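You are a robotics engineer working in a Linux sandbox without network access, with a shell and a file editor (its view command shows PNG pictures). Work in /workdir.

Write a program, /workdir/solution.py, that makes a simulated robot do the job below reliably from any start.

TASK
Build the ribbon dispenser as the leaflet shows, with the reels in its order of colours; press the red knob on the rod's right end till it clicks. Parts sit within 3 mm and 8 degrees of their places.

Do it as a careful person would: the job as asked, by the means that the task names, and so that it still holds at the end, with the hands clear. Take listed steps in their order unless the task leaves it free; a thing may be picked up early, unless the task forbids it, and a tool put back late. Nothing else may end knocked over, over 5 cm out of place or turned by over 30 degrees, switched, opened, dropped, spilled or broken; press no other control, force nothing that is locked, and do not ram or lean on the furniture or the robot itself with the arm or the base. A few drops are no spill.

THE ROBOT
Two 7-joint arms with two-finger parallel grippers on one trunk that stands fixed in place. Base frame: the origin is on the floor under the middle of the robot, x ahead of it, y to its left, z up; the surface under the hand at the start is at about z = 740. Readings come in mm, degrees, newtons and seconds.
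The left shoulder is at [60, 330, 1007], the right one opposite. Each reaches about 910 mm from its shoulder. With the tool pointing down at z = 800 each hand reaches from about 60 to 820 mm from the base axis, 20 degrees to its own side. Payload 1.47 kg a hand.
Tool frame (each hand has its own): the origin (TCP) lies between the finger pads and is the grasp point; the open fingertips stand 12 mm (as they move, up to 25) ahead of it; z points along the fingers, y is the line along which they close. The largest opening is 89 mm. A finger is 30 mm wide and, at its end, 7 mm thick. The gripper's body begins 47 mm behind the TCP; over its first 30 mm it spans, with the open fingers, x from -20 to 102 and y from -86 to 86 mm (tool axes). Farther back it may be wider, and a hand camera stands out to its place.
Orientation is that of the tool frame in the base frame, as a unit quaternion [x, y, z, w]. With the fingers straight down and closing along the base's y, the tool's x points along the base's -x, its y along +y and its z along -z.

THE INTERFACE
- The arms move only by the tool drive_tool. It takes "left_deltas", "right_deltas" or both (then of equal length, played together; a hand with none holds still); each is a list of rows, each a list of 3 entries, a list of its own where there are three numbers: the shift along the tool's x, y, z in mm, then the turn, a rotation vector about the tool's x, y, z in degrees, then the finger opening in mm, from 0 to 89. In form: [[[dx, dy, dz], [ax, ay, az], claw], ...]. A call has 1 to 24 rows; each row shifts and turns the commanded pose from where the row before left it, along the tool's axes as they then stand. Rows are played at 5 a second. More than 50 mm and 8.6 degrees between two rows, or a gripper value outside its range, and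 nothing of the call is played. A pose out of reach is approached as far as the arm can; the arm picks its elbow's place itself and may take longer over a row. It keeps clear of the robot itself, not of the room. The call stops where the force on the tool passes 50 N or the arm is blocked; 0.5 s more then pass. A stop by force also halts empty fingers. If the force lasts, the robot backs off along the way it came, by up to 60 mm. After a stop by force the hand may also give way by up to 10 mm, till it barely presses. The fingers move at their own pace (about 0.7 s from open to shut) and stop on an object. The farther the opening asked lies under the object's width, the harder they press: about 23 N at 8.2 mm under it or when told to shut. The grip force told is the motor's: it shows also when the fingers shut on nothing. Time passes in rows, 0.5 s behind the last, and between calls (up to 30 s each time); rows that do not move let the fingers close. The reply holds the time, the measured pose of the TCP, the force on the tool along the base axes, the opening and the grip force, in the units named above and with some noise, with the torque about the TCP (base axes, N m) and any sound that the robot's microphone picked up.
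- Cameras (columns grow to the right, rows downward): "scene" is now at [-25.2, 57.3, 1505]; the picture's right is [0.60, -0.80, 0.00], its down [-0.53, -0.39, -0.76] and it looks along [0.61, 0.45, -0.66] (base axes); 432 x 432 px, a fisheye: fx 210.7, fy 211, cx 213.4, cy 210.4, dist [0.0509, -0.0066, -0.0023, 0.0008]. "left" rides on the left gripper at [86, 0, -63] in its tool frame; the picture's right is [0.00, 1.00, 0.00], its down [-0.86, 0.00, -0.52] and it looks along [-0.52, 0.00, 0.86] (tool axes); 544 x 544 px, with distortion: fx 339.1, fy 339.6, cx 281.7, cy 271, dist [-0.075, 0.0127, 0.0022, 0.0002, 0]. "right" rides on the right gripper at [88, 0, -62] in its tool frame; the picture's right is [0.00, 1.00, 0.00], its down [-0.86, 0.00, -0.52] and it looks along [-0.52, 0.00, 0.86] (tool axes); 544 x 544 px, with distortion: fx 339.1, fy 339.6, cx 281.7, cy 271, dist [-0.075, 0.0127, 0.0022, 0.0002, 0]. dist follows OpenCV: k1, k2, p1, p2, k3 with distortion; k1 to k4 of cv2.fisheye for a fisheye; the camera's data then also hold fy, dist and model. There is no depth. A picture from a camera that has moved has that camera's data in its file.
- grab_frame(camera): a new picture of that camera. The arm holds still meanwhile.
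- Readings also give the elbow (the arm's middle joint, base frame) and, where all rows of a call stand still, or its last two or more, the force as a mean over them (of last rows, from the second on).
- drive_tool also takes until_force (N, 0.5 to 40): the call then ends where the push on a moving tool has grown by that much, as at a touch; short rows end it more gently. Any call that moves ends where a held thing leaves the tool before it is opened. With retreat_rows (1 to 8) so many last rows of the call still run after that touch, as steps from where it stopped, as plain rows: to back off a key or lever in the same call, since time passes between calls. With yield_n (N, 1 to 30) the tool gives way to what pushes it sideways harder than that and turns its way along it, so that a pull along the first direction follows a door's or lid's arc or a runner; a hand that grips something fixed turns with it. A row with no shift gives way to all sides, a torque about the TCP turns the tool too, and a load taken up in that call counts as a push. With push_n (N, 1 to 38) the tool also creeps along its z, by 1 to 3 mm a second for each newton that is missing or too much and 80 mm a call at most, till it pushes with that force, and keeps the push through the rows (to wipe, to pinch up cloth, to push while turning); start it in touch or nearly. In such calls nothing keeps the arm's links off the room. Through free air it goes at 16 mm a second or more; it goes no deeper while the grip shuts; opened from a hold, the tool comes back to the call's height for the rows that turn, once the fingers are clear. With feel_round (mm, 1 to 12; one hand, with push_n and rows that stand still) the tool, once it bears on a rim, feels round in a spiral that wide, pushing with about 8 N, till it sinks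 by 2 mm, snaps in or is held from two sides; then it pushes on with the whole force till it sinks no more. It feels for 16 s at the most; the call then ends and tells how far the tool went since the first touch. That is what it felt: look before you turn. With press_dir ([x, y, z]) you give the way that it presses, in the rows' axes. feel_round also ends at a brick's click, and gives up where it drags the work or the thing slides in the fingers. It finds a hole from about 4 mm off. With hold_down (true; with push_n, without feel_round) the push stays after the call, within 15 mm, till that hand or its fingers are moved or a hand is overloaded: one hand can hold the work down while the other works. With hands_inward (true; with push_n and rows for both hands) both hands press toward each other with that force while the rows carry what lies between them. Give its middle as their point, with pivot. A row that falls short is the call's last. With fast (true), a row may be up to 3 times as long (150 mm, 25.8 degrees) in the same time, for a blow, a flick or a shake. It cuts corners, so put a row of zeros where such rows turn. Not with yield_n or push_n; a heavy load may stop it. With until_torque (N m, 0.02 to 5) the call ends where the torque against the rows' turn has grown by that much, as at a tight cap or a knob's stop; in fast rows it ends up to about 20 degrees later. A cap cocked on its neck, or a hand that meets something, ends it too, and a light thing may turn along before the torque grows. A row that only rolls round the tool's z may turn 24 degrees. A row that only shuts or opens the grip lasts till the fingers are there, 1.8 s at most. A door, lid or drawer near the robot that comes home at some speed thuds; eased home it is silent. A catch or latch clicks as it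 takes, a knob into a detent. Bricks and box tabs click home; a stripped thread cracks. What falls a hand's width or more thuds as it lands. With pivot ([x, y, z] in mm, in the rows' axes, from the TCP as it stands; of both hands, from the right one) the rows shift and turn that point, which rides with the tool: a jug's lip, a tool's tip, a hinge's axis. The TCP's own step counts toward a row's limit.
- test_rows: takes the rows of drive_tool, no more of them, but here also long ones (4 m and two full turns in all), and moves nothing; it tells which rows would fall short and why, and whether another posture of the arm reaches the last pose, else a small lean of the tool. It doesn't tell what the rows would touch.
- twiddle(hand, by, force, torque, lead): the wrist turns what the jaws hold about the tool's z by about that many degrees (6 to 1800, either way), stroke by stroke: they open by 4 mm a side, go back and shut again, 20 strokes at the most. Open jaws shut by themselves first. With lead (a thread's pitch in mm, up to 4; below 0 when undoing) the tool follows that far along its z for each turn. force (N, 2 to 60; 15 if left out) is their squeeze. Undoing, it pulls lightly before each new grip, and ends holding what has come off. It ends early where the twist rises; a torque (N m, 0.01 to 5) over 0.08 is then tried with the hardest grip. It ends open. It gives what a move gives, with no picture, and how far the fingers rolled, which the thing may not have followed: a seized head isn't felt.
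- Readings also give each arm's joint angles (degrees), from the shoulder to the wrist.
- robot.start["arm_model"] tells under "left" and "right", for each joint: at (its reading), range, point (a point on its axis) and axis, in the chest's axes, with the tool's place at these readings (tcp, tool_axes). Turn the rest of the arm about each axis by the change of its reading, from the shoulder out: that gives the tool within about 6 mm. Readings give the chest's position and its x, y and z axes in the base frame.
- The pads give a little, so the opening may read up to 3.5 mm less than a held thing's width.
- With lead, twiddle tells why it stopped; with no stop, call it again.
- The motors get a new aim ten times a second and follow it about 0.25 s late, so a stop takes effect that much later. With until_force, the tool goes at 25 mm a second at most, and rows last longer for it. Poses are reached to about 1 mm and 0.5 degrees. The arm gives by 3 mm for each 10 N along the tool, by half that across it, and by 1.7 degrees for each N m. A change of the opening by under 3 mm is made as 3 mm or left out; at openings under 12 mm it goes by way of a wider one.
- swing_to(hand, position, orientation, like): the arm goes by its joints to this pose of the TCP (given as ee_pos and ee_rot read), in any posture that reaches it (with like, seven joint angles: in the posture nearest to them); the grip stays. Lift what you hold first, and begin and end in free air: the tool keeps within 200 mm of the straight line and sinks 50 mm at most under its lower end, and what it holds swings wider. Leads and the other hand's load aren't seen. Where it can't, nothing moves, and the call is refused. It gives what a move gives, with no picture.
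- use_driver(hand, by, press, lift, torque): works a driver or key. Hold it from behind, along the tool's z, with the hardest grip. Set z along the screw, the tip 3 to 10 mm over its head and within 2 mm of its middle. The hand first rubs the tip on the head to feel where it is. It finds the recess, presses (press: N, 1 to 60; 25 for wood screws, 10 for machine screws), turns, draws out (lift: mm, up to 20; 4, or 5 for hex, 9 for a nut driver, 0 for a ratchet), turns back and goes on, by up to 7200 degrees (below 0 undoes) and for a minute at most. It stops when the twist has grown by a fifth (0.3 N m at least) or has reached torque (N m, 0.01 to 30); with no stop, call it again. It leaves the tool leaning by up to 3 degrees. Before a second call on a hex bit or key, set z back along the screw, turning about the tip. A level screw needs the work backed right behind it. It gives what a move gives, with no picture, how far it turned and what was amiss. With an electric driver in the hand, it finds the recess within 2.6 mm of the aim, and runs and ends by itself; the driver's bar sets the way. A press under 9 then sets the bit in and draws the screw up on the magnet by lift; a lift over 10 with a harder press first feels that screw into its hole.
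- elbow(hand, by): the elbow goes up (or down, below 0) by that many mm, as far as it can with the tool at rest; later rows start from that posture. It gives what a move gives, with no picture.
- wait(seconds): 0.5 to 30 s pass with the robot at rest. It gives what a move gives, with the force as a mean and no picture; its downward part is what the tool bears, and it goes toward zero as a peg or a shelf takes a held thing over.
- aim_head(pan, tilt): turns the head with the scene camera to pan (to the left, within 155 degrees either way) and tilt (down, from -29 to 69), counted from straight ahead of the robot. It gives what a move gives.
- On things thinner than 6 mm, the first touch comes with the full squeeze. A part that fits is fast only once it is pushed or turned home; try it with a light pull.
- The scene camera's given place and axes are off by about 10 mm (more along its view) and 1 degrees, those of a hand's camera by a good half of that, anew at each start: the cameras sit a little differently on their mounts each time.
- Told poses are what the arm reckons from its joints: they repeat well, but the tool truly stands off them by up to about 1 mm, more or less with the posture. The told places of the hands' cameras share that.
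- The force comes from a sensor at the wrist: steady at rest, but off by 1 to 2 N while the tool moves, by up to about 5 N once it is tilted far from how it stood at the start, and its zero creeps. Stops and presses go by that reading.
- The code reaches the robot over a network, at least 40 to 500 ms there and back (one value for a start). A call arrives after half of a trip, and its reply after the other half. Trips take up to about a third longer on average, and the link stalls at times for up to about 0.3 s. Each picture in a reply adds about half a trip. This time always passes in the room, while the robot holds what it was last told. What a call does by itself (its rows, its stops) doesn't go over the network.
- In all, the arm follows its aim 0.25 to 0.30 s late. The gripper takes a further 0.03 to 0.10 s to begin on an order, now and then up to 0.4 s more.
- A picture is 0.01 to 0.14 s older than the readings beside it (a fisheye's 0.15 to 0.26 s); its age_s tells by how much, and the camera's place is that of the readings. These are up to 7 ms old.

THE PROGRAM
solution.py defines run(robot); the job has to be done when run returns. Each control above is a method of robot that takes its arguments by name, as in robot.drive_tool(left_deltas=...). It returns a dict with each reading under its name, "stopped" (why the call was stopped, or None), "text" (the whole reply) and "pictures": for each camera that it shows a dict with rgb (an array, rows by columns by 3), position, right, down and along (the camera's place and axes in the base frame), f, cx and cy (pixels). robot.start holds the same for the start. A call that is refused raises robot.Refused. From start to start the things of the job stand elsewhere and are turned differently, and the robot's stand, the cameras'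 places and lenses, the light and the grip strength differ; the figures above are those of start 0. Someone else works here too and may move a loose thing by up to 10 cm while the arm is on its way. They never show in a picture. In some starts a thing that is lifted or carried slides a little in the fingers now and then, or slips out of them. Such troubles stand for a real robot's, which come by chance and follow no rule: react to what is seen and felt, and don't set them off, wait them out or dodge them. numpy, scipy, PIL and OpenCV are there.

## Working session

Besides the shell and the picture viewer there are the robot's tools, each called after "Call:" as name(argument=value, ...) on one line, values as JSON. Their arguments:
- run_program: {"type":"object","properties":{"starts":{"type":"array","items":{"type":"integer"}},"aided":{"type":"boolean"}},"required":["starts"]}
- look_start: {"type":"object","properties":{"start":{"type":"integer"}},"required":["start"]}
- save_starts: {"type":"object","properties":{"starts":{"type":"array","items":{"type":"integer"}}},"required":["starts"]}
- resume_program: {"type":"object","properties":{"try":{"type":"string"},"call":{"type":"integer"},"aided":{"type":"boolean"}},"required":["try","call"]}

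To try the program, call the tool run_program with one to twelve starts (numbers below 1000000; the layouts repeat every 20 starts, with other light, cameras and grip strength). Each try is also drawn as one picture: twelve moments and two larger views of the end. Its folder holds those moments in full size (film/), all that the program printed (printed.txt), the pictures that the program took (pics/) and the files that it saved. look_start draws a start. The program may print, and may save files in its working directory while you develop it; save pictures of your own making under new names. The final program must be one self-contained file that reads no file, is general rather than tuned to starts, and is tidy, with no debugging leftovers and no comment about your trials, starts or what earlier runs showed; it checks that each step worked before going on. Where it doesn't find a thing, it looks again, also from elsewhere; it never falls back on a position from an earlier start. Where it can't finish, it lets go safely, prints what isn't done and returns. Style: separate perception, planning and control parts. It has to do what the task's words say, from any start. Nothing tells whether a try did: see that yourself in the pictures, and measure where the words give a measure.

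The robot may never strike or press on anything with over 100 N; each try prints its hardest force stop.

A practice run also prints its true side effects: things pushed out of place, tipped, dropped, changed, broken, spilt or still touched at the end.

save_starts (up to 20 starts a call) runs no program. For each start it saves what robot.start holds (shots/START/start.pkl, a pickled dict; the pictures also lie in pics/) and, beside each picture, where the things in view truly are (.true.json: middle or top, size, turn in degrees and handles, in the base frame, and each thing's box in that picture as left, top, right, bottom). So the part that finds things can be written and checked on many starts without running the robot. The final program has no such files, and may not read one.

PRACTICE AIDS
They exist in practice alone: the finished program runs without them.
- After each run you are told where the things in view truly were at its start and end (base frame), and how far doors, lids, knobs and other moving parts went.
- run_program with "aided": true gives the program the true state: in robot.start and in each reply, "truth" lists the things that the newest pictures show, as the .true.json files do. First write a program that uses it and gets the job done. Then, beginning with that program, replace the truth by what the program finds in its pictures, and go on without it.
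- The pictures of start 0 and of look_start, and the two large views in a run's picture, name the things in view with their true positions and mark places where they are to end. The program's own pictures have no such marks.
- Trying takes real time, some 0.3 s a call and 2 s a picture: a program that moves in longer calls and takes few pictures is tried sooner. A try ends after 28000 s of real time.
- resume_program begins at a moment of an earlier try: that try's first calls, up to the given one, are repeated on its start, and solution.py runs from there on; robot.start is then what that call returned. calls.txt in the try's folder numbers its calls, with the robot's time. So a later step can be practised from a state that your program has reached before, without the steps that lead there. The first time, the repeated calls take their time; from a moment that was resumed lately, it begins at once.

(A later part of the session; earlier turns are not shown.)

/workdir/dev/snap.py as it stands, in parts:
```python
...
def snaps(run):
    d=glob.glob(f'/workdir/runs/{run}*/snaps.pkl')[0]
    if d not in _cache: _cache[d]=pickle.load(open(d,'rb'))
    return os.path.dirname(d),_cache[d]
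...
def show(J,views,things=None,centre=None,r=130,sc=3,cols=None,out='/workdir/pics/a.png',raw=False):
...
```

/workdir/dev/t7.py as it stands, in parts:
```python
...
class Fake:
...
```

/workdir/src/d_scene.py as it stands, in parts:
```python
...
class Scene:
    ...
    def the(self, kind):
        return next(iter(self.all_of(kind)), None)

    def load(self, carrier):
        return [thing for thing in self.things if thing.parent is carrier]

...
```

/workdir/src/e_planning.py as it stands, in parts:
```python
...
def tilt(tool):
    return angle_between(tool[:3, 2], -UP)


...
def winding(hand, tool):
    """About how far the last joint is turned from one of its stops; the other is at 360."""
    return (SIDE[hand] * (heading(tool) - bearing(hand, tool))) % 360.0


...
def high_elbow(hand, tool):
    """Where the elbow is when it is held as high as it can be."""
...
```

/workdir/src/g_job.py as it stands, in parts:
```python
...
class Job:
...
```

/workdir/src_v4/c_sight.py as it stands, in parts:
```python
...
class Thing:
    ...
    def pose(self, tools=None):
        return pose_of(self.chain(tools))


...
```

```bash
cd /workdir; sed -n '/^\[117 203\] seek/,/^\[250 422\]/p' runs/020_start48/log.txt | cut -c1-180 | grep -v "^\[1[6][0-9]\|^\[17[0-5]" | head -100; grep -A3 "^ *24[4-7]\b" runs/020_start48/calls.txt | head -8 | cut -c1-300
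```

```text
[117 203] seek [105, 108, 113, 117] divider None True [ 407.3 -229.9  770.4] x [-0.98  0.2  -0.01] z [-0.01  0.    1.  ] agree 0.90 truth [ 407. -230.  771.]
[117 203] == fetch divider real 450 cpu 31
[117 203] grasp right divider  cost 1.5 tilt 0 w 6 24 hold [ -0.   0.  47.   0.   0. -90.]
[117 203] grasp right divider  cost 1.5 tilt 0 w 6 24 hold [ -0.   0.  47.   0.   0. -90.]
[120 215]   r 33  p [ 406.9 -230.2  859.7] e [ 0.1 -0.4 -0.3  0.   0.1  0.2] F [ 0.04 -0.12  0.13] w 89.0 
[121 215] sees [121] divider True [ 0.83 -0.21  0.75 -0.07 -0.62  0.4 ] agree 0.86
[122 217]   r 5 {'until_force': 4.0} p [ 406.4 -229.9  829.4] e [-0.7 -0.2  0.4  0.2 -0.2  0. ] F [0.  0.  0.1] w 23.7 
[123 217] sees [123] divider True [ 0.66  0.68  0.36 -0.39 -0.32 -0.58] agree 0.81
[124 220]   r 5 {'until_force': 4.0} p [ 406.4 -230.7  793. ] e [-0.2  0.1 -0.4 -0.4 -0.2 -0.1] F [0.1 0.  0.1] w 23.7 
[125 220] sees [125] divider True [ 0.11 -0.82  0.2   0.92  0.43 -1.49] agree 0.57
[126 222]   r 4  p [ 406.6 -231.   860.5] e [ 0.1  0.2  0.1  0.1  0.1 -0.1] F [-0.2 -0.4  0. ] w 23.7 
[126 222] grasp right divider  cost 1.6 tilt 1 w 6 24 hold [ -0.   0.  47.   0.   0. -90.]
[129 229]   r 25  p [ 406.7 -226.6  859.8] e [ 0.3  0.3 -0.4 -0.2 -0.1  0.1] F [-0.11  0.07  0.19] w 89.0 
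[130 229] sees [130] divider True [ 0.84 -0.85  0.68  1.   -0.59 -0.76] agree 0.87
[131 231]   r 5 {'until_force': 4.0} p [ 407.3 -227.6  829.4] e [-0.2 -0.1  0.5  0.4  0.2 -0.2] F [ 0.  -0.3  0.3] w 23.7 
[132 231] sees [132] divider True [ 0.6  -0.72  0.15  1.27 -0.29  1.11] agree 0.86
[133 234]   r 5 {'until_force': 4.0} p [ 406.8 -227.7  793.3] e [-0.4  0.3  0.1 -0.  -0.3  0.2] F [-0.2 -0.2  0.2] w 23.7 
[134 234] sees [134] divider True [ 0.73 -0.12  1.5   0.09 -0.61 -0.56] agree 0.77
[135 236]   r 4  p [ 407.3 -227.2  859.9] e [-0.2 -0.7 -0.3 -0.1  0.3  0.2] F [-0.2  0.1 -0.1] w 23.7 
[135 236] grasp right divider  cost 10.2 tilt 12 w 6 24 hold [  0.  -2.  50.   9.   9. -90.]
[137 238]   r 4  p [ 404.2 -245.4  864.2] e [ 0.3  0.2  0.4  0.  -0.  -0. ] F [-0.07 -0.05  0.35] w 89.0 
[138 238] sees [138] divider True [ 1.02 -0.99  0.44  1.92 -0.5  -0.46] agree 0.81
[139 241]   r 5 {'until_force': 4.0} p [ 405.9 -234.8  830.7] e [ 0.4  0.4 -0.1 -0.  -0.2  0.1] F [-0.3 -0.3  0.3] w 23.7 
[140 241] sees [140] divider True [ 1.02 -0.78  1.25  1.18 -0.65 -0.8 ] agree 0.85
[141 244]   r 5 {'until_force': 4.0} p [ 406.5 -230.1  798.1] e [-0.1  0.2  0.  -0.  -0.3 -0.4] F [-0.1 -0.3  0.3] w 23.7 
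[142 244] sees [142] divider True [ 0.94 -0.29  0.8  -0.   -0.74  0.02] agree 0.76
[143 245]   r 4  p [ 403.6 -243.1  863.5] e [-0.6 -0.5 -0.4 -0.   0.2  0.1] F [-0.2 -0.1  0.2] w 23.7 
[143 245] grasp right divider  cost 10.5 tilt 24 w 6 24 hold [  0.  -4.  50.  19.  19. -89.]
[146 254]   r 27  p [ 414.3 -198.1  858.5] e [ 0.3  0.2  0.5  0.1  0.1 -0.2] F [-0.3  -0.33  0.24] w 89.0 
[147 254] sees [147] divider True [ 0.48  0.44  1.19 -0.26 -0.37 -0.4 ] agree 0.89
[148 256]   r 5 {'until_force': 4.0} p [ 410.8 -211.8  830.4] e [-0.2 -0.2 -0.1 -0.5 -0.4  0.2] F [ 0.  -0.1  0.4] w 23.7 
[149 256] sees [149] divider True [ 0.79  0.04  0.77 -1.27 -0.22 -0.21] agree 0.71
[150 259]   r 5 {'until_force': 4.0} p [ 407.6 -225.9  796.9] e [0.3 0.3 0.  0.2 0.1 0.1] F [-0.1  0.1  0.3] w 23.7 
[151 259] sees [151] divider True [ 0.64 -0.29 -0.15  0.8  -0.21 -0.47] agree 0.64
[152 261]   r 4  p [ 412.  -200.6  858.1] e [-0.6  0.3 -0.6  0.3 -0.3  0. ] F [-0.2 -0.2  0.2] w 23.7 
[152 261] grasp right divider  cost 12.3 tilt 23 w 6 24 hold [ -0.   4.  50. -19. -19. -89.]
[154 264]   r 8  p [ 400.4 -259.9  857.8] e [ 0.2 -0.7  0.3 -0.2 -0.1 -0.1] F [-0.31 -0.07  0.06] w 89.0 
[155 264] sees [155] divider True [ 0.44  0.21 -0.34 -0.26  0.14 -0.43] agree 0.83
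[156 266]   r 5 {'until_force': 4.0} p [ 402.  -249.7  828.6] e [-0.1 -0.4 -0.2  0.   0.   0.3] F [-0.1 -0.2  0.4] w 23.7 
[157 266] sees [157] divider True [ 0.99 -0.11 -0.14 -0.08 -0.77  0.13] agree 0.82
[158 269]   r 5 {'until_force': 4.0} p [ 406.5 -234.3  796. ] e [ 0.5  0.1  0.1 -0.   0.3 -0.1] F [-0.3 -0.4  0.2] w 23.7 
[159 269] sees [159] divider True [ 0.43  0.93 -0.37 -1.22 -0.56 -0.55] agree 0.61
[176 300] follow [173, 165] plate holder True [ 500.5 -248.7  740.4] yaw 168.3 moved [ 0.41 -0.37  0.04] agree 0.82 slack [ 0.22  0.41 -0.11 -0.05 -0.04 -0.04] [0. 0. 0. 0. 0. 0.]
[176 300] seek [165, 168, 173, 176] divider None True [ 407.  -229.7  771.1] x [-0.98  0.2  -0.  ] z [-0. -0.  1.] agree 0.87 truth [ 407. -230.  771.]
[176 300] == fetch divider real 613 cpu 39
[176 300] grasp right divider  cost 13.3 tilt 24 w 6 24 hold [ -0.   4.  50. -19. -19. -89.]
[176 300] grasp right divider  cost 13.3 tilt 24 w 6 24 hold [ -0.   4.  50. -19. -19. -89.]
[178 308]   r 14  p [ 413.3 -197.9  857.5] e [-0.1  0.7 -0.5 -0.   0.2  0.2] F [-0.06 -0.24  0.33] w 88.3 
[179 308] sees [179] divider True [ 0.36 -0.73 -0.4   1.11  0.04 -0.25] agree 0.83
[180 311]   r 5 {'until_force': 4.0} p [ 411.4 -208.8  828.5] e [ 0.3 -0.4 -0.7 -0.   0.1  0. ] F [-0.1  0.   0.4] w 24.3 
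[181 311] sees [181] divider True [ 0.9  -0.83  0.58  1.03 -0.55 -1.26] agree 0.79
[182 313]   r 5 {'until_force': 4.0} p [ 407.8 -223.3  797.4] e [-0.3  0.1  0.2  0.   0.  -0.1] F [-0.1  0.   0.5] w 24.3 
[183 313] sees [183] divider True [ 0.16  0.02  0.07  0.48 -0.26  0.64] agree 0.75
[184 315]   r 4  p [ 415.3 -195.9  858.6] e [ 0.4  0.1  0.6  0.   0.  -0.1] F [-0.2 -0.3  0.5] w 24.3 
[184 315] grasp right divider  cost 16.5 tilt 36 w 6 24 hold [  0.  -7.  52.  28.  28. -87.]
[186 319]   r 10  p [ 398.5 -276.2  853.7] e [ 0.5  0.7  0.4 -0.  -0.2 -0. ] F [-0.2  -0.02  0.17] w 89.0 
[187 319] sees [187] divider True [ 0.02  0.48  1.13  0.35  0.05 -0.46] agree 0.84
[188 321]   r 5 {'until_force': 4.0} p [ 400.4 -258.9  826.5] e [-0.3 -0.6 -0.8 -0.1 -0.   0.1] F [ 0.  -0.3  0.2] w 24.0 
[189 321] sees [189] divider True [ 0.37  0.34  0.54 -0.05 -0.19 -0.27] agree 0.86
[190 324]   r 5 {'until_force': 4.0} p [ 404.8 -238.7  799.3] e [-0.   0.5  0.1  0.2 -0.  -0.1] F [-0.2 -0.5  0.2] w 24.0 
[191 324] sees [191] divider True [ 0.24  0.76  0.53  1.12 -0.25 -0.12] agree 0.83
[192 326]   r 2  p [ 406.1 -236.9  797.5] e [ 0.6 -0.1  0.5 -0.1  0.  -0.2] F [-0.1 -0.2  0.1] w 24.0 
[193 327]   r 2  p [ 404.7 -237.   796.3] e [-0.8 -0.2 -0.7 -0.1  0.  -0.1] F [-0.2 -0.3  0. ] w 24.0 
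[194 328]   r 2  p [ 405.7 -237.   797.7] e [ 0.2 -0.2  0.7 -0.1  0.  -0.2] F [-0.2 -0.4  0.1] w 24.0 
[195 329]   r 2 {'until_force': 4.0} p [ 405.8 -237.1  796.7] e [ 0.3 -0.3 -0.3  0.2 -0.3  0. ] F [-0.1 -0.3  0.2] w 24.0 
[196 330]   r 3  p [ 405.7 -237.1  796.7] e [-0.  -0.1 -0.1  0.1 -0.1  0. ] F [-0.14 -0.28  0.14] w 6.1 
[197 333]   r 10  p [ 405.9 -236.6  805.1] e [ 0.2  0.5  0.4  0.  -0.   0. ] F [-0.11 -0.21 -0.1 ] w 6.1 
[198 336]   r 10  p [ 405.8 -236.5  819. ] e [-0.   0.2  0.   0.  -0.   0. ] F [-0.28 -0.33 -0.03] w 6.1 
[199 337]   r 3  p [ 404.8 -237.   834.9] e [-1.  -0.4 -0.1  0.   0.2  0. ] F [-0.1 -0.3  0.1] w 6.1 
[201 342]   r 19  p [551.2  -1.5 860.8] e [ 1.3 -0.5  0.2  0.1 -0.2  0.2] F [-0.37 -0.02  0.48] w 6.1 
[203 345]   r 5 {'until_force': 4.0} p [550.6  -1.4 843.1] e [ 0.7 -0.4  0.5 -0.1  0.  -0. ] F [-0.4 -0.3  0.3] w 6.1 
[206 354]   l 32  p [531.5 121.1 909.2] e [-1.1 -0.2 -0.7  0.2  0.3 -0.1] F [-0.15  0.31  0.35] w 89.0 
[208 354] follow [207, 208] board True [539.1 -46.8 740.4] yaw -99.6 moved [ 0.49  0.48 -0.1 ] agree 0.67 slack [-0.04  0.48 -0.09 -0.07 -0.08 -0.02] [-0.46  0.18 -0.13  0.01 -0.04
[208 354] gauge [207, 208] divider True [-0.01  0.84 -4.58  0.4  -0.01  0.  ] agree 0.83 0.24
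[209 356]   r 2 {'until_force': 4.0} p [549.5  -1.5 847. ] e [-0.1 -0.2 -0.1  0.1  0.1  0.1] F [-0.3 -0.1  0.2] w 6.1 
[210 359]   r 17 {'until_force': 4.0} p [549.9  -0.7 817. ] e [ 0.3  0.6 18.9  0.1  0.2  0.1] F [-0.4 -0.2  1. ] w 6.1 STOP stopped in row 12 (right hand): the force on the tool ch
[211 362]   r 9  p [550.2  -2.1 866.8] e [ 0.6 -0.8 -0.3 -0.1 -0.2 -0. ] F [-0.3 -0.2  0. ] w 6.1 
[213 363]   r 3  p [549.   -1.6 865.1] e [-0.1 -0.2  0.2 -0.1 -0.2 -0. ] F [-0.44 -0.17 -0.01] w 6.1 
[215 366]   r 5 {'until_force': 4.0} p [549.6  -1.8 847.1] e [ 0.5 -0.4  0.2 -0.   0.2  0.1] F [ 0.  -0.2  0.3] w 6.1 
[217 368]   l 3  p [532.9 120.5 909.2] e [-0.4 -0.3 -0.7  0.1  0.3 -0.2] F [-0.23  0.42  0.19] w 89.0 
[219 368] follow [218, 219] board True [539.4 -46.7 740.4] yaw -99.6 moved [-0.13  0.19 -0.01] agree 0.64 slack [-0.1   0.47 -0.16 -0.04 -0.12  0.  ] [-0.46  0.16 -0.12  0.01 -0.07
[219 368] gauge [218, 219] divider True [ 0.01  0.74 -4.71  0.47 -0.04 -0.15] agree 0.79 0.22
[220 370]   r 2 {'until_force': 4.0} p [549.6  -1.6 847.3] e [-0.2 -0.1  0.3  0.1  0.4  0.1] F [-0.3 -0.1  0.2] w 6.1 
[221 374]   r 17 {'until_force': 4.0} p [549.2  -1.5 810.1] e [-0.6 -0.  12.1 -0.  -0.1 -0. ] F [-0.3 -0.6  0.8] w 6.1 STOP stopped in row 15 (right hand): the force on the tool ch
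[222 376]   r 8 {'until_force': 4.0} p [549.   -1.6 809.8] e [-0.1 -0.2 11.8 -0.1 -0.1 -0.1] F [-0.5 -0.5  0.1] w 6.1 STOP stopped in row 6 (right hand): the force on the tool chan
[223 378]   r 9 {'until_force': 4.0} p [551.   -1.5 809.3] e [ 0.5  0.1 11.3 -0.3  0.   0. ] F [-0.2  0.   0.2] w 6.1 STOP stopped in row 7 (right hand): the force on the tool chan
[224 380]   r 9 {'until_force': 4.0} p [549.9  -1.9 808.9] e [ 0.2  0.2 10.9  0.1 -0.2  0.4] F [-0.5 -0.2  0.1] w 6.1 STOP stopped in row 7 (right hand): the force on the tool chan
[225 383]   r 9 {'until_force': 4.0} p [549.3  -0.8 800.1] e [-0.6  0.1  2.1  0.   0.2 -0.4] F [-0.3 -0.5  0.7] w 6.1 STOP stopped in row 9 (right hand): the force on the tool chan
[226 383] follow [226] board True [537.9 -43.8 740.4] yaw -99.3 moved [-2.8  -1.9   0.39] agree 0.74 slack [-0.05  0.   -0.07 -0.01 -0.01  0.01]
[227 385]   r 3  p [549.2  -0.8 800.2] e [-0.3  0.   0.1  0.   0.  -0.1] F [-0.39 -0.28  0.34] w 17.9 
[228 387]   r 6  p [521.    4.9 840.5] e [ 0.4  0.9 -0.3  0.   0.  -0. ] F [-0.3 -0.3  0.2] w 17.9 
[229 387] follow [229] board True [538.  -44.2 740.4] yaw -99.3 moved [ 0.42  0.12 -0.05] agree 0.76 slack [-0.12 -0.   -0.2   0.01 -0.09 -0.  ]
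[229 387] sees [229] divider True [-0.06  0.14 -0.06 -0.    0.08 -0.16] agree 0.76
[229 387] == fetch divider real 799 cpu 44
[229 387] grasp right divider  cost 1.7 tilt 0 w 6 24 hold [ -0.   0.  47.   0.   0. -90.]
[229 387] grasp right divider  cost 1.7 tilt 0 w 6 24 hold [ -0.   0.  47.   0.   0. -90.]
[231 392]   r 18  p [ 481.1 -245.   862. ] e [-0.6 -0.2  1.   0.2  0.2  0.1] F [-0.31  0.08  0.15] w 89.0 
[233 393] follow [233] plate holder True [ 499.9 -249.4  740.4] yaw 168.1 moved [ 0.44  0.79 -0.13] agree 0.84 slack [-0.   -0.   -0.02 -0.01 -0.07  0.  ]
[233 393] sees [233] divider True [ 0.1   0.06 -0.   -0.04 -0.1  -0.29] agree 0.85
[234 396]   r 5 {'until_force': 4.0} p [ 481.5 -245.3  829.2] e [-0.   0.4 -0.1  0.2  0.1 -0.2] F [-0.1  0.   0.4] w 23.7 
244 411.5 s test_rows
245 414.3 s drive_tool
246 415.4 s elbow
247 419.6 s drive_tool
248 420.8 s drive_tool
249 421.9 s elbow
250 422.1 s test_rows
```

```bash
cd /workdir; export OMP_NUM_THREADS=1; sed -n '/^\[234 396\]/,/^\[253 425\]/p' runs/020_start48/log.txt | cut -c1-330; cat > dev/q.py <<'E'
exec(open('/workdir/dev/t10.py').read())
d,D=snaps('020_start48')
for s in D['snaps']:
    if s['call']>180:
        r=s['state']['reading']; J=Job(Fake(r)); print(s['call'],r['right_ee_pos'],r['right_joint angles'],r['right_elbow'],high_elbow('right',J.arms.pose('right')).round(), 'wind %.0f'%winding('right',J.arms.pose('right')))
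for c,(n,st) in D['marks'].items():
    if c>220: r=st['reading']; J=Job(Fake(r)); print(c,n,r['right_ee_pos'],r['right_joint angles'],r['right_elbow'],high_elbow('right',J.arms.pose('right')).round(),'wind %.0f tilt %.0f'%(winding('right',J.arms.pose('right')),tilt(J.arms.pose('right'))))
st=pickle.load(open(glob.glob('/workdir/shots/*/start.pkl')[0],'rb'))
for j in st['arm_model']['right']['joints'] if isinstance(st['arm_model']['right'],dict) and 'joints' in st['arm_model']['right'] else [st['arm_model']['right']]: print(j)
print({k:v for k,v in st['arm_model']['right'].items() if k!='joints'})
E
python3 dev/q.py
```

```text
[234 396]   r 5 {'until_force': 4.0} p [ 481.5 -245.3  829.2] e [-0.   0.4 -0.1  0.2  0.1 -0.2] F [-0.1  0.   0.4] w 23.7 
[235 396] follow [235] plate holder True [ 500.  -249.3  740.4] yaw 168.1 moved [-0.1  -0.13 -0.02] agree 0.88 slack [ 0.   -0.   -0.07 -0.02 -0.12  0.  ]
[235 396] sees [235] divider True [ 0.04  0.12 -0.02 -0.09 -0.1  -0.28] agree 0.82
[236 399]   r 5 {'until_force': 4.0} p [ 481.5 -245.2  793.8] e [-0.1  0.4 -0.2 -0.2 -0.3 -0.1] F [-0.1  0.1  0.4] w 23.7 
[237 399] follow [237] plate holder True [ 499.8 -249.   740.4] yaw 168.1 moved [ 0.32 -0.17 -0.01] agree 0.90 slack [-0.    0.   -0.21 -0.04 -0.04  0.  ]
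[237 399] sees [237] divider True [-0.03 -0.1   0.03  0.06  0.09 -0.4 ] agree 0.74
[238 400]   r 2 {'until_force': 4.0} p [ 481.7 -245.6  791.1] e [ 0.3 -0.6  0.  -0.3 -0.   0.3] F [-0.2  0.1  0.5] w 23.7 
[239 402]   r 3  p [ 481.7 -245.5  791.1] e [ 0.1 -0.1  0.  -0.1 -0.   0.1] F [-0.21  0.07  0.42] w 6.1 
[240 404]   r 10  p [ 480.9 -245.6  798.6] e [-0.8 -0.1 -0.5 -0.  -0.   0. ] F [-0.08  0.    0.07] w 6.1 
[242 404] DROP divider
[242 409]   r 10  p [ 481.3 -245.   813. ] e [ 0.2  0.6  0.3  0.2 -0.   0. ] F [-0.21  0.02  0.24] w 6.1 STOP dev drop
[243 411]   r 3  p [ 481.2 -244.7  828.7] e [-0.   0.5 -0.2  0.  -0.   0. ] F [-0.1 -0.1  0.1] w 6.1 
[244 411] cannot right [551. -31. 855.] right hand would fall short: row 15 (row 15: the arm is stretched; short by 14.0 mm and 6.0 degrees; another posture of the arm reaches the last pose)
[245 414]   l 10  p [368.9 419.6 980.5] e [-1.1 -0.4  0.1  0.   0.1 -0.2] F [-0.2 -0.7  0. ] w 89.0 
[247 420]   r 19  p [546.1 -44.  872.6] e [ -5.3 -13.3  17.5  -0.2   0.1   5.8] F [-0.7  0.1  0.1] w 6.1 STOP the pose is out of reach
[248 421]   r 3  p [544.9 -44.5 888.5] e [ -1.2  -0.5 -14.1   0.4   0.2   0. ] F [-0.2 -0.1  0.2] w 6.1 STOP the pose is out of reach
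[250 422] cannot right [551. -31. 855.] right hand would fall short: row 1, 2 (row 1: joint 6 at its end (1 is at the shoulder); short by 9.0 mm and 1.0 degrees; another posture of the arm r
[251 423]   l 2  p [370.4 420.2 980.7] e [ 0.4  0.2  0.3  0.   0.1 -0.1] F [-0.5 -0.7 -0.1] w 89.0 
[252 424]   r 4  p [546.7 -40.7 880.2] e [ -4.7 -10.   25.1   0.4   0.8   4.3] F [-0.1 -0.1  0.3] w 6.1 STOP the pose is out of reach
[253 425]   r 3  p [545.7 -40.3 888.9] e [ -1.    0.4 -21.3   0.2   0.3  -0.6] F [-0.2 -0.4  0.1] w 6.1 STOP the pose is out of reach
181 [411.4, -208.8, 828.5] [8.8, 6.9, 20.4, 133.6, -24.5, 59.4, -32.4] [140.1, -299.0, 1292.0] [ 131. -285. 1293.] wind 121
183 [407.8, -223.3, 797.4] [7.8, 10.2, 18.9, 135.7, -26.9, 54.9, -30.6] [156.8, -298.9, 1287.1] [ 146. -280. 1288.] wind 120
187 [398.5, -276.2, 853.7] [7.2, -12.6, -15.9, 154.8, 47.1, 46.5, -123.3] [47.2, -346.1, 1303.9] [  58. -329. 1305.] wind 110
189 [400.4, -258.9, 826.5] [10.5, -7.8, -14.6, 155.7, 56.5, 41.3, -128.6] [73.1, -341.0, 1304.2] [  82. -335. 1304.] wind 114
191 [404.8, -238.7, 799.3] [13.2, -0.9, -12.8, 154.0, 66.0, 39.0, -135.2] [107.9, -331.0, 1301.1] [ 117. -339. 1299.] wind 117
207 [550.6, -1.3, 843.2] [43.9, 43.2, 9.7, 85.3, 124.2, -46.8, -82.5] [226.0, -159.0, 1185.1] [ 176. -218. 1257.] wind 223
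208 [550.6, -1.3, 843.2] [43.9, 43.2, 9.7, 85.3, 124.2, -46.8, -82.5] [226.0, -159.0, 1185.1] [ 176. -218. 1257.] wind 223
218 [549.6, -1.6, 847.3] [42.4, 42.6, 11.7, 85.7, 123.4, -47.4, -82.2] [227.1, -163.1, 1187.9] [ 174. -220. 1259.] wind 224
219 [549.6, -1.6, 847.3] [42.4, 42.6, 11.7, 85.7, 123.4, -47.4, -82.2] [227.1, -163.1, 1187.9] [ 174. -220. 1259.] wind 224
226 [549.3, -0.8, 800.1] [43.7, 47.0, 10.6, 87.3, 118.7, -44.2, -75.6] [234.1, -151.0, 1169.0] [ 194. -202. 1241.] wind 223
229 [521.0, 4.9, 840.5] [44.3, 40.6, 13.0, 91.3, 120.8, -47.7, -76.3] [216.1, -161.1, 1196.1] [ 163. -219. 1264.] wind 225
233 [481.2, -245.0, 861.9] [-8.1, 29.4, 27.7, 98.7, 163.5, -55.7, -52.6] [245.9, -332.1, 1240.0] [ 114. -319. 1300.] wind 293
235 [481.5, -245.3, 829.2] [-9.4, 32.8, 29.6, 100.3, 160.2, -52.1, -49.4] [259.0, -337.0, 1228.9] [ 134. -315. 1295.] wind 293
237 [481.5, -245.2, 793.8] [-8.7, 36.4, 28.6, 101.2, 158.3, -48.1, -48.1] [271.9, -337.0, 1215.9] [ 159. -311. 1288.] wind 293
229 fetch [521.0, 4.9, 840.5] [44.3, 40.6, 13.0, 91.3, 120.8, -47.7, -76.3] [216.1, -161.1, 1196.1] [ 163. -219. 1264.] wind 225 tilt 36
270 set_down [371.0, -420.5, 979.9] [-99.3, 11.9, 92.4, 114.5, 167.0, -66.3, -124.3] [102.0, -395.8, 1294.2] [ -37. -302. 1287.] wind 221 tilt 0
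280 end [369.6, -419.9, 980.0] [-98.2, 6.6, 87.4, 114.2, 172.6, -65.9, -75.4] [107.0, -372.9, 1298.0] [ -38. -302. 1287.] wind 276 tilt 0
{'at': [60.9, -20.71, -21.63, 116.41, -7.57, 83.13, -138.61], 'range': [[-175.0, 175.0], [-116.0, 118.0], [-175.0, 175.0], [-3.0, 181.0], [-175.0, 175.0], [-95.0, 178.0], [-175.0, 175.0]], 'point': [[60.0, -330.0, 0.0], [60.0, -330.0, 0.0], [9.6, -420.5, 274.1], [48.7, -390.0, 291.3], [317.2, -166.3, 325.9], [317.2, -166.3, 325.9], [374.0, -116.1, 228.8]], 'axis': [[0.0, 0.0, 1.0], [-0.8738, 0.4863, 0.0], [-0.1719, -0.309, 0.9354], [-0.6447, 0.7533, 0.1303], [0.7436, 0.6574, -0.1216], [-0.6624, 0.7492, -0.0004], [-0.0012, -0.0017, -1.0]], 'slides': [False, False, False, False, False, False, False], 'tcp': [373.8, -116.4, 79.0], 'tool_axes': [[-1.0, -0.0017, 0.0012], [-0.0017, 1.0, -0.0017], [-0.0012, -0.0017, -1.0]]}
{'at': [60.9, -20.71, -21.63, 116.41, -7.57, 83.13, -138.61], 'range': [[-175.0, 175.0], [-116.0, 118.0], [-175.0, 175.0], [-3.0, 181.0], [-175.0, 175.0], [-95.0, 178.0], [-175.0, 175.0]], 'point': [[60.0, -330.0, 0.0], [60.0, -330.0, 0.0], [9.6, -420.5, 274.1], [48.7, -390.0, 291.3], [317.2, -166.3, 325.9], [317.2, -166.3, 325.9], [374.0, -116.1, 228.8]], 'axis': [[0.0, 0.0, 1.0], [-0.8738, 0.4863, 0.0], [-0.1719, -0.309, 0.9354], [-0.6447, 0.7533, 0.1303], [0.7436, 0.6574, -0.1216], [-0.6624, 0.7492, -0.0004], [-0.0012, -0.0017, -1.0]], 'slides': [False, False, False, False, False, False, False], 'tcp': [373.8, -116.4, 79.0], 'tool_axes': [[-1.0, -0.0017, 0.0012], [-0.0017, 1.0, -0.0017], [-0.0012, -0.0017, -1.0]]}
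```

```bash
cd /workdir; f(){ grep -E "DROP|seek|grasp|== (hand_on|search|leave|drag|set_down)|cannot|short|STOP [^d]|sees.*False|gauge|follow.*False|find|bore" runs/020_start$1/log.txt | awk '/grasp right knob/{f=1} f' | awk '{k=$0; sub(/^\[[0-9 ]*\]/,"",k); if(k!=p)print; p=k}' | sed 's/STOP stopped in row/ST/; s/the force on the tool changed.*//; s/would fall short: row[0-9, ]*//' | cut -c1-160; }; echo "### 47"; f 47 | head -36; echo "### 49"; f 49 | head -42;  echo "### 51"; f 51 | head -42
```

```text
### 47
[655 1325] grasp right knob  cost 61.6 tilt 15 w 22 29 hold [  8.  -0.  19.   0.   0. 180.]
[655 1325] grasp left knob rescue cost 14.8 tilt 15 w 22 28 hold [  -3.    6.   24.    1.  -23. -178.]
[660 1350] bore 660 [ 1.  0. -0.]
[662 1354] follow [662] rod holder False [303.3  -5.6 740.2] yaw -88.8 moved [0. 0. 0.] agree 0.19 slack [ 0.    0.   -0.02  0.   -0.01 -0.  ]
[662 1354] sees [662] knob False [-0.41  0.98 -0.01  0.    0.02  0.42] agree 0.03
[663 1356] grasp left knob rescue cost 14.7 tilt 15 w 22 28 hold [  -3.    6.   24.    1.  -23. -178.]
[666 1362] sees [666] knob False [-0.36 -0.69  0.05 -0.   -0.05  0.42] agree 0.07
[680 1384] seek [670, 673, 677, 680] knob red False [295.4  48.4 759.3] x [ 0.27  0.17 -0.95] z [0.81 0.5  0.32] agree 0.23 truth [297.  47. 759.]
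[710 1421] seek [670, 673, 677, 680, 683, 686, 689, 692, 695, 698, 701, 704, 707, 710] knob red False [296.1  46.9 759.2] x [ 0.34  0.04 -0.94] z [0.93 0.11 0.3
[724 1455] seek [714, 717, 721, 724] knob red False [295.6  47.4 758.8] x [ 0.3   0.15 -0.94] z [0.85 0.41 0.34] agree 0.32 truth [297.  47. 759.]
[740 1486] seek [728, 731, 736, 740] knob red True [295.8  47.5 759.6] x [ 0.33  0.15 -0.93] z [0.85 0.38 0.36] agree 0.31 truth [297.  47. 759.]
[740 1486] grasp left knob rescue cost 12.0 tilt 5 w 22 36 hold [-24.  -4.  14.  13. -69.  -9.]
[744 1500] bore 744 [-0.3 -0.1  0.9]
[745 1502] grasp left knob rescue cost 12.0 tilt 11 w 22 36 hold [ 21.   4.   7. -26.  70. -19.]
[749 1512] bore 749 [-0.3 -0.2  0.9]
[759 1530] == hand_on knob real 2319 cpu 265
[759 1530] == set_down real 2324 cpu 267
[780 1580] seek [769, 772, 776, 780] knob red True [401.5 243.2 751.6] x [-0.41  0.03  0.91] z [ 0.91 -0.06  0.42] agree 0.44 truth [403. 242. 751.]
[780 1580] grasp right knob  cost 24.2 tilt 22 w 22 29 hold [ 20.  -0.   6.  69.  -0. 166.]
[783 1587] bore 783 [-0.4  0.   0.9]
[806 1639] gauge [805, 806] knob False [ 0. -0.  0.  0.  0.  0.] agree 0.07 0.12
[811 1644] gauge [810, 811] knob False [ 0. -0.  0.  0.  0.  0.] agree 0.06 0.14
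[816 1648] gauge [815, 816] knob False [ 0. -0.  0.  0.  0.  0.] agree 0.09 0.09
[818 1651] cannot left [ 373. -136.  921.] left hand (row 14: the arm would meet the other arm; short by 8.0 mm and 16.0 degrees; another po
[825 1672] gauge [824, 825] knob True [ -1.54   0.     0.83  -0.01 -11.96   0.06] agree 0.31 0.22
[826 1676]   r 7 {'until_force': 4.0} p [ 482.6 -153.8  786.6] e [ 1.3 -1.2  1.4  0.4  0.6  0.1] F [-2.3 -0.4  0.8] w 18.8 ST 7 (right hand): 
[832 1694]   r 2  p [ 481.5 -146.4  786.5] e [ 0.2  0.2  1.3 -0.   0.6 -0. ] F [-3.4  0.4  6.4] w 18.8 STOP the hand bears on something
[833 1696]   r 9 {'until_force': 6} p [ 480.6 -141.5  787. ] e [ -0.8 -10.4   1.8  -0.    0.3  -0.2] F [-1.7 -0.2  2.2] w 18.8 ST 5 (right hand): 
[834 1698]   r 5  p [ 481.7 -155.2  786.8] e [ 0.5  3.4  1.6 -0.1  0.4 -0.3] F [-2.5  3.6  7. ] w 18.8 STOP the hand bears on something
[843 1708] gauge [842, 843] knob True [ 5.35 -0.04  1.37  0.   -0.75 -0.1 ] agree 0.17 0.12
[849 1723]   r 12 {'until_force': 6} p [ 481.3 -137.7  789.8] e [  0.8 -14.7   0.    0.4   0.5   0.1] F [-1.5 -1.8 -1.4] w 18.8 ST 7 (right hand): 
[859 1735] gauge [858, 859] knob True [ 8.98  0.04  1.75 -0.    2.54 -0.  ] agree 0.16 0.19
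[865 1750]   r 12 {'until_force': 6} p [ 483.2 -138.   789.9] e [  1.1 -18.4   0.    0.2  -0.   -0.1] F [-1.6 -1.  -1.2] w 19.1 ST 5 (right hand): 
[875 1762] gauge [874, 875] knob True [9.3  0.03 1.58 0.01 0.71 0.09] agree 0.17 0.25
[881 1776]   r 12 {'until_force': 6} p [ 479.9 -137.2  790.2] e [  0.2 -18.2   0.3  -0.    0.1   0. ] F [-1.4 -1.6 -1.5] w 19.1 ST 6 (right hand): 
[891 1788] gauge [890, 891] knob True [ 5.31  0.01  2.2  -0.01  8.73  0.08] agree 0.16 0.31
### 49
[920 1655] grasp right knob  cost 15.2 tilt 0 w 22 29 hold [  8.  -0.  16.   0.   0. 180.]
[924 1671] bore 924 [ 1. -0. -0.]
[933 1682] DROP knob
[933 1688] == set_down real 2712 cpu 224
[950 1724] seek [939, 942, 947, 950] knob red True [294.4 -35.6 759.7] x [ 0.31 -0.05 -0.95] z [ 0.93 -0.16  0.32] agree 0.32 truth [297. -35. 759.]
[950 1724] grasp left knob rescue cost 10.4 tilt 5 w 22 36 hold [ -27.    2.    7.  100.  -18. -138.]
[955 1739] bore 955 [-0.3  0.   0.9]
[956 1740] grasp left knob rescue cost 10.3 tilt 4 w 22 36 hold [  21.   -2.    7. -100.   18. -138.]
[961 1749] bore 961 [-0.3  0.   0.9]
[964 1754] grasp left knob rescue cost 15.5 tilt 6 w 22 36 hold [21. -4.  7. 26. 70. 19.]
[968 1763] bore 968 [-0.3  0.1  0.9]
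[978 1780] == hand_on knob real 2805 cpu 235
[978 1780] == set_down real 2807 cpu 236
[982 1800]   l 10 {'until_force': 3} p [360.7 104.2 772.3] e [ 0.4  0.4  1.4 -0.3 -0.3 -0. ] F [ 0.3 -0.9  0.4] w 19.2 ST 10 (left hand): 
[998 1824] seek [988, 991, 995, 998] knob red True [364.  101.4 750.2] x [ 0.3  -0.05 -0.95] z [ 0.94 -0.17  0.31] agree 0.34 truth [366. 102. 751.]
[998 1824] grasp left knob rescue cost 10.0 tilt 0 w 22 36 hold [ -27.   -0.    8. -106.   -0.  145.]
[1002 1837] bore 1002 [-0.3  0.   1. ]
[1003 1838] grasp left knob rescue cost 11.5 tilt 4 w 22 36 hold [  21.   -2.    7. -100.   18. -137.]
[1006 1845] bore 1006 [-0.3  0.   1. ]
[1016 1861] == hand_on knob real 2900 cpu 252
[1016 1861] == set_down real 2902 cpu 254
[1020 1878]   l 10 {'until_force': 3} p [360.8 101.4 771.7] e [-0.2  0.   0.4 -0.1 -0.1  0. ] F [ 0.4 -1.1  0.4] w 19.2 ST 10 (left hand): 
[1036 1902] seek [1026, 1029, 1033, 1036] knob red True [366.6 100.3 749.5] x [ 0.08  0.07 -0.99] z [0.77 0.63 0.11] agree 0.38 truth [368. 101. 751.]
[1036 1902] grasp left knob rescue cost 10.0 tilt 0 w 22 36 hold [ -28.   -0.    3. -120.   -0.  134.]
[1040 1916] bore 1040 [-0.1 -0.1  1. ]
[1041 1917] grasp left knob rescue cost 10.1 tilt 0 w 22 36 hold [ 22.  -0.   3. 120.   0. 134.]
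[1045 1924] bore 1045 [-0.1 -0.1  1. ]
[1047 1928] sees [1047] knob False [ 0.2   0.39  0.04  0.01  0.8  -0.42] agree 0.07
[1049 1930] sees [1049] knob False [ 0.2   0.39  0.04  0.01  0.8  -0.42] agree 0.13
[1057 1941] grasp left knob rescue cost 12.0 tilt 7 w 22 36 hold [ 22.   1.   0. -59.  74. -57.]
[1060 1946] sees [1060] knob False [ 0.2   0.39  0.04  0.01  0.8  -0.42] agree 0.11
[1075 1967] seek [1064, 1067, 1072, 1075] knob red False [366.8 100.3 749.9] x [ 0.07  0.08 -0.99] z [0.68 0.73 0.11] agree 0.34 truth [368. 100. 751.]
[1105 2002] seek [1064, 1067, 1072, 1075, 1078, 1081, 1084, 1087, 1090, 1093, 1096, 1099, 1102, 1105] knob red True [367.3 100.5 749.8] x [ 0.05  0.09 -0.99] z 
[1120 2034] seek [1109, 1112, 1117, 1120] knob red True [368.1 100.9 749.9] x [ 0.1   0.11 -0.99] z [0.67 0.72 0.15] agree 0.35 truth [368. 100. 751.]
[1120 2034] grasp left knob rescue cost 11.1 tilt 9 w 22 36 hold [-28.   1.   0. -59. -74.  57.]
[1123 2045] sees [1123] knob False [0. 0. 0. 0. 0. 0.] agree 0.11
[1138 2065] seek [1127, 1130, 1135, 1138] knob red True [366.8  99.8 749.8] x [ 0.05  0.04 -1.  ] z [0.78 0.62 0.07] agree 0.32 truth [368. 100. 751.]
[1138 2065] grasp left knob rescue cost 10.8 tilt 4 w 22 36 hold [-28.  -0.   0. -69. -69.  69.]
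[1141 2076] bore 1141 [-0. -0.  1.]
[1142 2078] grasp left knob rescue cost 11.6 tilt 3 w 22 36 hold [22. -1.  0. 47. 79. 46.]
[1146 2086] bore 1146 [-0.1 -0.   1. ]
[1151 2094] grasp left knob rescue cost 13.5 tilt 1 w 22 36 hold [ 22.   1.   1. -36.  82. -34.]
### 51
[695 1351] grasp right knob  cost 13.7 tilt 1 w 22 29 hold [  8.  -0.  16.   0.   0. 180.]
[700 1374] bore 700 [ 1. -0. -0.]
[709 1386] DROP knob
[709 1392] == set_down real 2212 cpu 211
[727 1430] seek [715, 718, 724, 727] knob red False [410.3 -54.3 759.1] x [ 0.24  0.02 -0.97] z [0.97 0.08 0.24] agree 0.33 truth [411. -55. 759.]
[757 1467] seek [715, 718, 724, 727, 730, 733, 736, 739, 742, 745, 748, 751, 754, 757] knob red True [410.5 -54.3 758.6] x [ 0.17  0.02 -0.99] z [0.98 0.12 0.17
[773 1504] seek [762, 765, 770, 773] knob red True [410.2 -54.  758.7] x [ 0.37 -0.03 -0.93] z [ 0.93 -0.07  0.37] agree 0.32 truth [411. -55. 759.]
[773 1504] grasp left knob rescue cost 10.1 tilt 0 w 22 36 hold [ -26.   -0.    9. -101.   -0.  149.]
[776 1515] bore 776 [-0.4  0.   0.9]
[777 1516] grasp left knob rescue cost 10.2 tilt 1 w 22 36 hold [ 20.  -0.   9. 101.   0. 149.]
[781 1524] bore 781 [-0.4  0.   0.9]
[786 1532] grasp left knob rescue cost 16.5 tilt 1 w 22 36 hold [ 18.   4.  14. -13.  69.  -9.]
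[790 1544] bore 790 [-0.4  0.   0.9]
[795 1552] grasp left knob rescue cost 18.0 tilt 8 w 22 36 hold [  20.   -2.    9.  -96.   19. -141.]
[798 1566] bore 798 [-0.4  0.1  0.9]
[803 1573] grasp left knob rescue cost 18.7 tilt 11 w 22 36 hold [19. -7. 12. 26. 70. 19.]
[808 1591] bore 808 [-0.4  0.1  0.9]
[818 1608] == hand_on knob real 2467 cpu 258
[818 1608] == set_down real 2469 cpu 260
[841 1658] seek [829, 833, 838, 841] knob red True [362.2  99.2 751.8] x [ 0.28  0.02 -0.96] z [0.96 0.07 0.28] agree 0.34 truth [363.  99. 751.]
[841 1658] grasp left knob rescue cost 10.0 tilt 0 w 22 36 hold [ -27.   -0.    7. -108.   -0.  144.]
[844 1670] sees [844] knob False [0. 0. 0. 0. 0. 0.] agree 0.14
[861 1696] seek [848, 852, 858, 861] knob red True [362.1  98.7 751.1] x [ 0.35 -0.07 -0.93] z [ 0.91 -0.19  0.36] agree 0.38 truth [363.  99. 751.]
[861 1696] grasp left knob rescue cost 10.0 tilt 0 w 22 36 hold [ -26.   -0.    9. -102.   -0.  148.]
[864 1707] bore 864 [-0.4  0.1  0.9]
[865 1709] grasp left knob rescue cost 12.1 tilt 6 w 22 36 hold [  20.   -2.    9.  -96.   19. -141.]
[868 1715] bore 868 [-0.4  0.1  0.9]
[878 1733] == hand_on knob real 2624 cpu 279
[878 1733] == set_down real 2626 cpu 280
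[883 1754]   l 10 {'until_force': 3} p [ 320.2 -157.2  773.9] e [ 0.2 -0.1  1.9  0.  -0.   0. ] F [0.2 0.6 0.4] w 19.3 ST 10 (left hand): 
[902 1783] seek [890, 893, 899, 902] knob red False [ 323.8 -159.6  751.4] x [ 0.33  0.   -0.94] z [0.94 0.01 0.33] agree 0.33 truth [ 324. -160.  751.]
[932 1820] seek [890, 893, 899, 902, 905, 908, 911, 914, 917, 920, 923, 926, 929, 932] knob red True [ 322.4 -159.3  752.6] x [-0.46  0.02  0.89] z [ 0.89 -0.03
[947 1854] seek [936, 939, 944, 947] knob red True [ 323.1 -159.6  751.3] x [ 0.25 -0.07 -0.97] z [ 0.93 -0.25  0.26] agree 0.32 truth [ 324. -160.  751.]
[947 1854] grasp left knob rescue cost 10.0 tilt 0 w 22 36 hold [-27.   0.   7.   0. -75.   0.]
[950 1865] bore 950 [-0.3  0.1  1. ]
[951 1866] grasp left knob rescue cost 10.0 tilt 0 w 22 36 hold [21.  0.  7.  0. 74.  0.]
[956 1875] bore 956 [-0.3  0.1  1. ]
[966 1893] == hand_on knob real 2793 cpu 309
[966 1893] == set_down real 2795 cpu 310
[970 1913]   l 10 {'until_force': 3} p [419.3  78.9 773.9] e [-0.7 -0.3  2.4 -0.1  0.1 -0. ] F [0.4 0.4 0.3] w 19.3 ST 10 (left hand): 
[987 1940] seek [976, 979, 984, 987] knob red True [411.4  81.9 750.6] x [ 0.36  0.09 -0.93] z [0.9  0.21 0.37] agree 0.31 truth [412.  81. 751.]
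[987 1940] grasp left knob rescue cost 10.0 tilt 0 w 22 36 hold [-26.   0.   9.   0. -68.   0.]
```

```bash
cd /workdir; export OMP_NUM_THREADS=1; sed -n '/^\[655 1325\] grasp right/,/^\[680 1384\]/p' runs/020_start47/log.txt | cut -c1-190 | grep -v "  [lr] [0-9]*  p .*w 8[89]\.. $"; grep -n "ST.*50\|passed 50\|over 50\|50 N" runs/020_start47/log.txt | head -3;  cat > dev/q.py <<'E'
exec(open('/workdir/dev/t10.py').read())
J,V=load('020_start47',660,662,666); 
show(J,V,[J.scene.the('rod holder'),J.scene.the('knob'),J.scene.the('bar')],sc=1,cols=3,out='/workdir/pics/a.png')
for n in (660,662,666):
    J,V=load('020_start47',n); print([(t['name'],t['centre'],t.get('yaw')) for t in J.truth if 'rod' in t['name'] or 'bar' in t['name']])
E
python3 dev/q.py
```

```text
[655 1325] grasp right knob  cost 61.6 tilt 15 w 22 29 hold [  8.  -0.  19.   0.   0. 180.]
[655 1325] grasp left knob rescue cost 14.8 tilt 15 w 22 28 hold [  -3.    6.   24.    1.  -23. -178.]
[655 1325] grasp left knob rescue cost 14.8 tilt 15 w 22 28 hold [  -3.    6.   24.    1.  -23. -178.]
[660 1350] follow [660] rod holder True [303.3  -5.6 740.2] yaw -88.8 moved [ 0.84 -0.51 -0.16] agree 0.66 slack [-0.   -0.01  0.02 -0.   -0.   -0.  ]
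[660 1350] sees [660] knob True [-0.41  0.98 -0.01  0.    0.02  0.42] agree 0.76
[660 1350] bore 660 [ 1.  0. -0.]
[661 1354]   l 7 {'until_force': 4.0} p [311.2  -1.8 801.9] e [-0.8  0.2 -0.3 -0.2  0.  -0.1] F [0.2 0.5 0.1] w 28.4 
[662 1354] follow [662] rod holder False [303.3  -5.6 740.2] yaw -88.8 moved [0. 0. 0.] agree 0.19 slack [ 0.    0.   -0.02  0.   -0.01 -0.  ]
[662 1354] sees [662] knob False [-0.41  0.98 -0.01  0.    0.02  0.42] agree 0.03
[663 1356]   l 4  p [325.3  -2.2 851.3] e [ 0.2 -0.5  0.1  0.1  0.1  0.4] F [-0.4  0.5 -0.1] w 28.4 
[663 1356] grasp left knob rescue cost 14.7 tilt 15 w 22 28 hold [  -3.    6.   24.    1.  -23. -178.]
[666 1362] follow [666] rod holder True [303.   -6.  740.2] yaw -88.6 moved [ 0.37 -0.31  0.2 ] agree 0.53 slack [-0.   -0.06  0.23  0.01  0.01  0.  ]
[666 1362] sees [666] knob False [-0.36 -0.69  0.05 -0.   -0.05  0.42] agree 0.07
[666 1362] == recover knob real 2123 cpu 234
[680 1384] follow [670, 673] rod holder True [300.5  -4.5 740.2] yaw -88.6 moved [-1.53 -2.51 -0.02] agree 0.72 slack [-0.01  0.17 -0.43 -0.02 -0.04  0.03] [-0.01  0.17 -0.43 -0.02 -0.04  0.
1107:[1250 2550]   r 2  p [ 482.8 -142.4  789.6] e [ 2.2 -2.2  5.7  0.3  2.7  0.1] F [-3.2 -0.3 -0.2] w 19.1 STOP stopped in row 2 (right hand): the force on the tool passed its limit  stops so far: 1, the hardest at 50 N
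1108:[1251 2552]   r 11 {'until_force': 6} p [ 483.1 -139.3  789.6] e [  2.5 -14.6   5.7   0.5   2.1   0.2] F [-2.7  0.1  0.8] w 19.1 STOP stopped in row 4 (right hand): the force on the tool changed by as muc stops so far: 1, the hardest at 50 N
1109:[1252 2554]   r 4  p [ 481.4 -145.7  790.5] e [ 0.8  6.5  6.6 -0.4  1.7 -0.3] F [-4.   9.7 17.3] w 19.1 STOP the hand bears on something stops so far: 1, the hardest at 50 N
[('reel rod', [480.0, -13.0, 784.0], 0.0), ('guide bar', [269.0, -5.0, 764.0], -179.0), ('rod knob', [300.0, -5.0, 759.0], -179.0), ('rod holder', [300.0, -5.0, 752.0], -89.0)]
[('reel rod', [480.0, -13.0, 784.0], 0.0), ('guide bar', [269.0, -5.0, 764.0], -179.0), ('rod knob', [297.0, 47.0, 759.0], -6.0), ('rod holder', [300.0, -5.0, 752.0], -89.0)]
[('reel rod', [480.0, -13.0, 784.0], 0.0), ('guide bar', [269.0, -5.0, 764.0], -179.0), ('rod knob', [297.0, 47.0, 759.0], -6.0), ('rod holder', [300.0, -5.0, 752.0], -89.0)]
```

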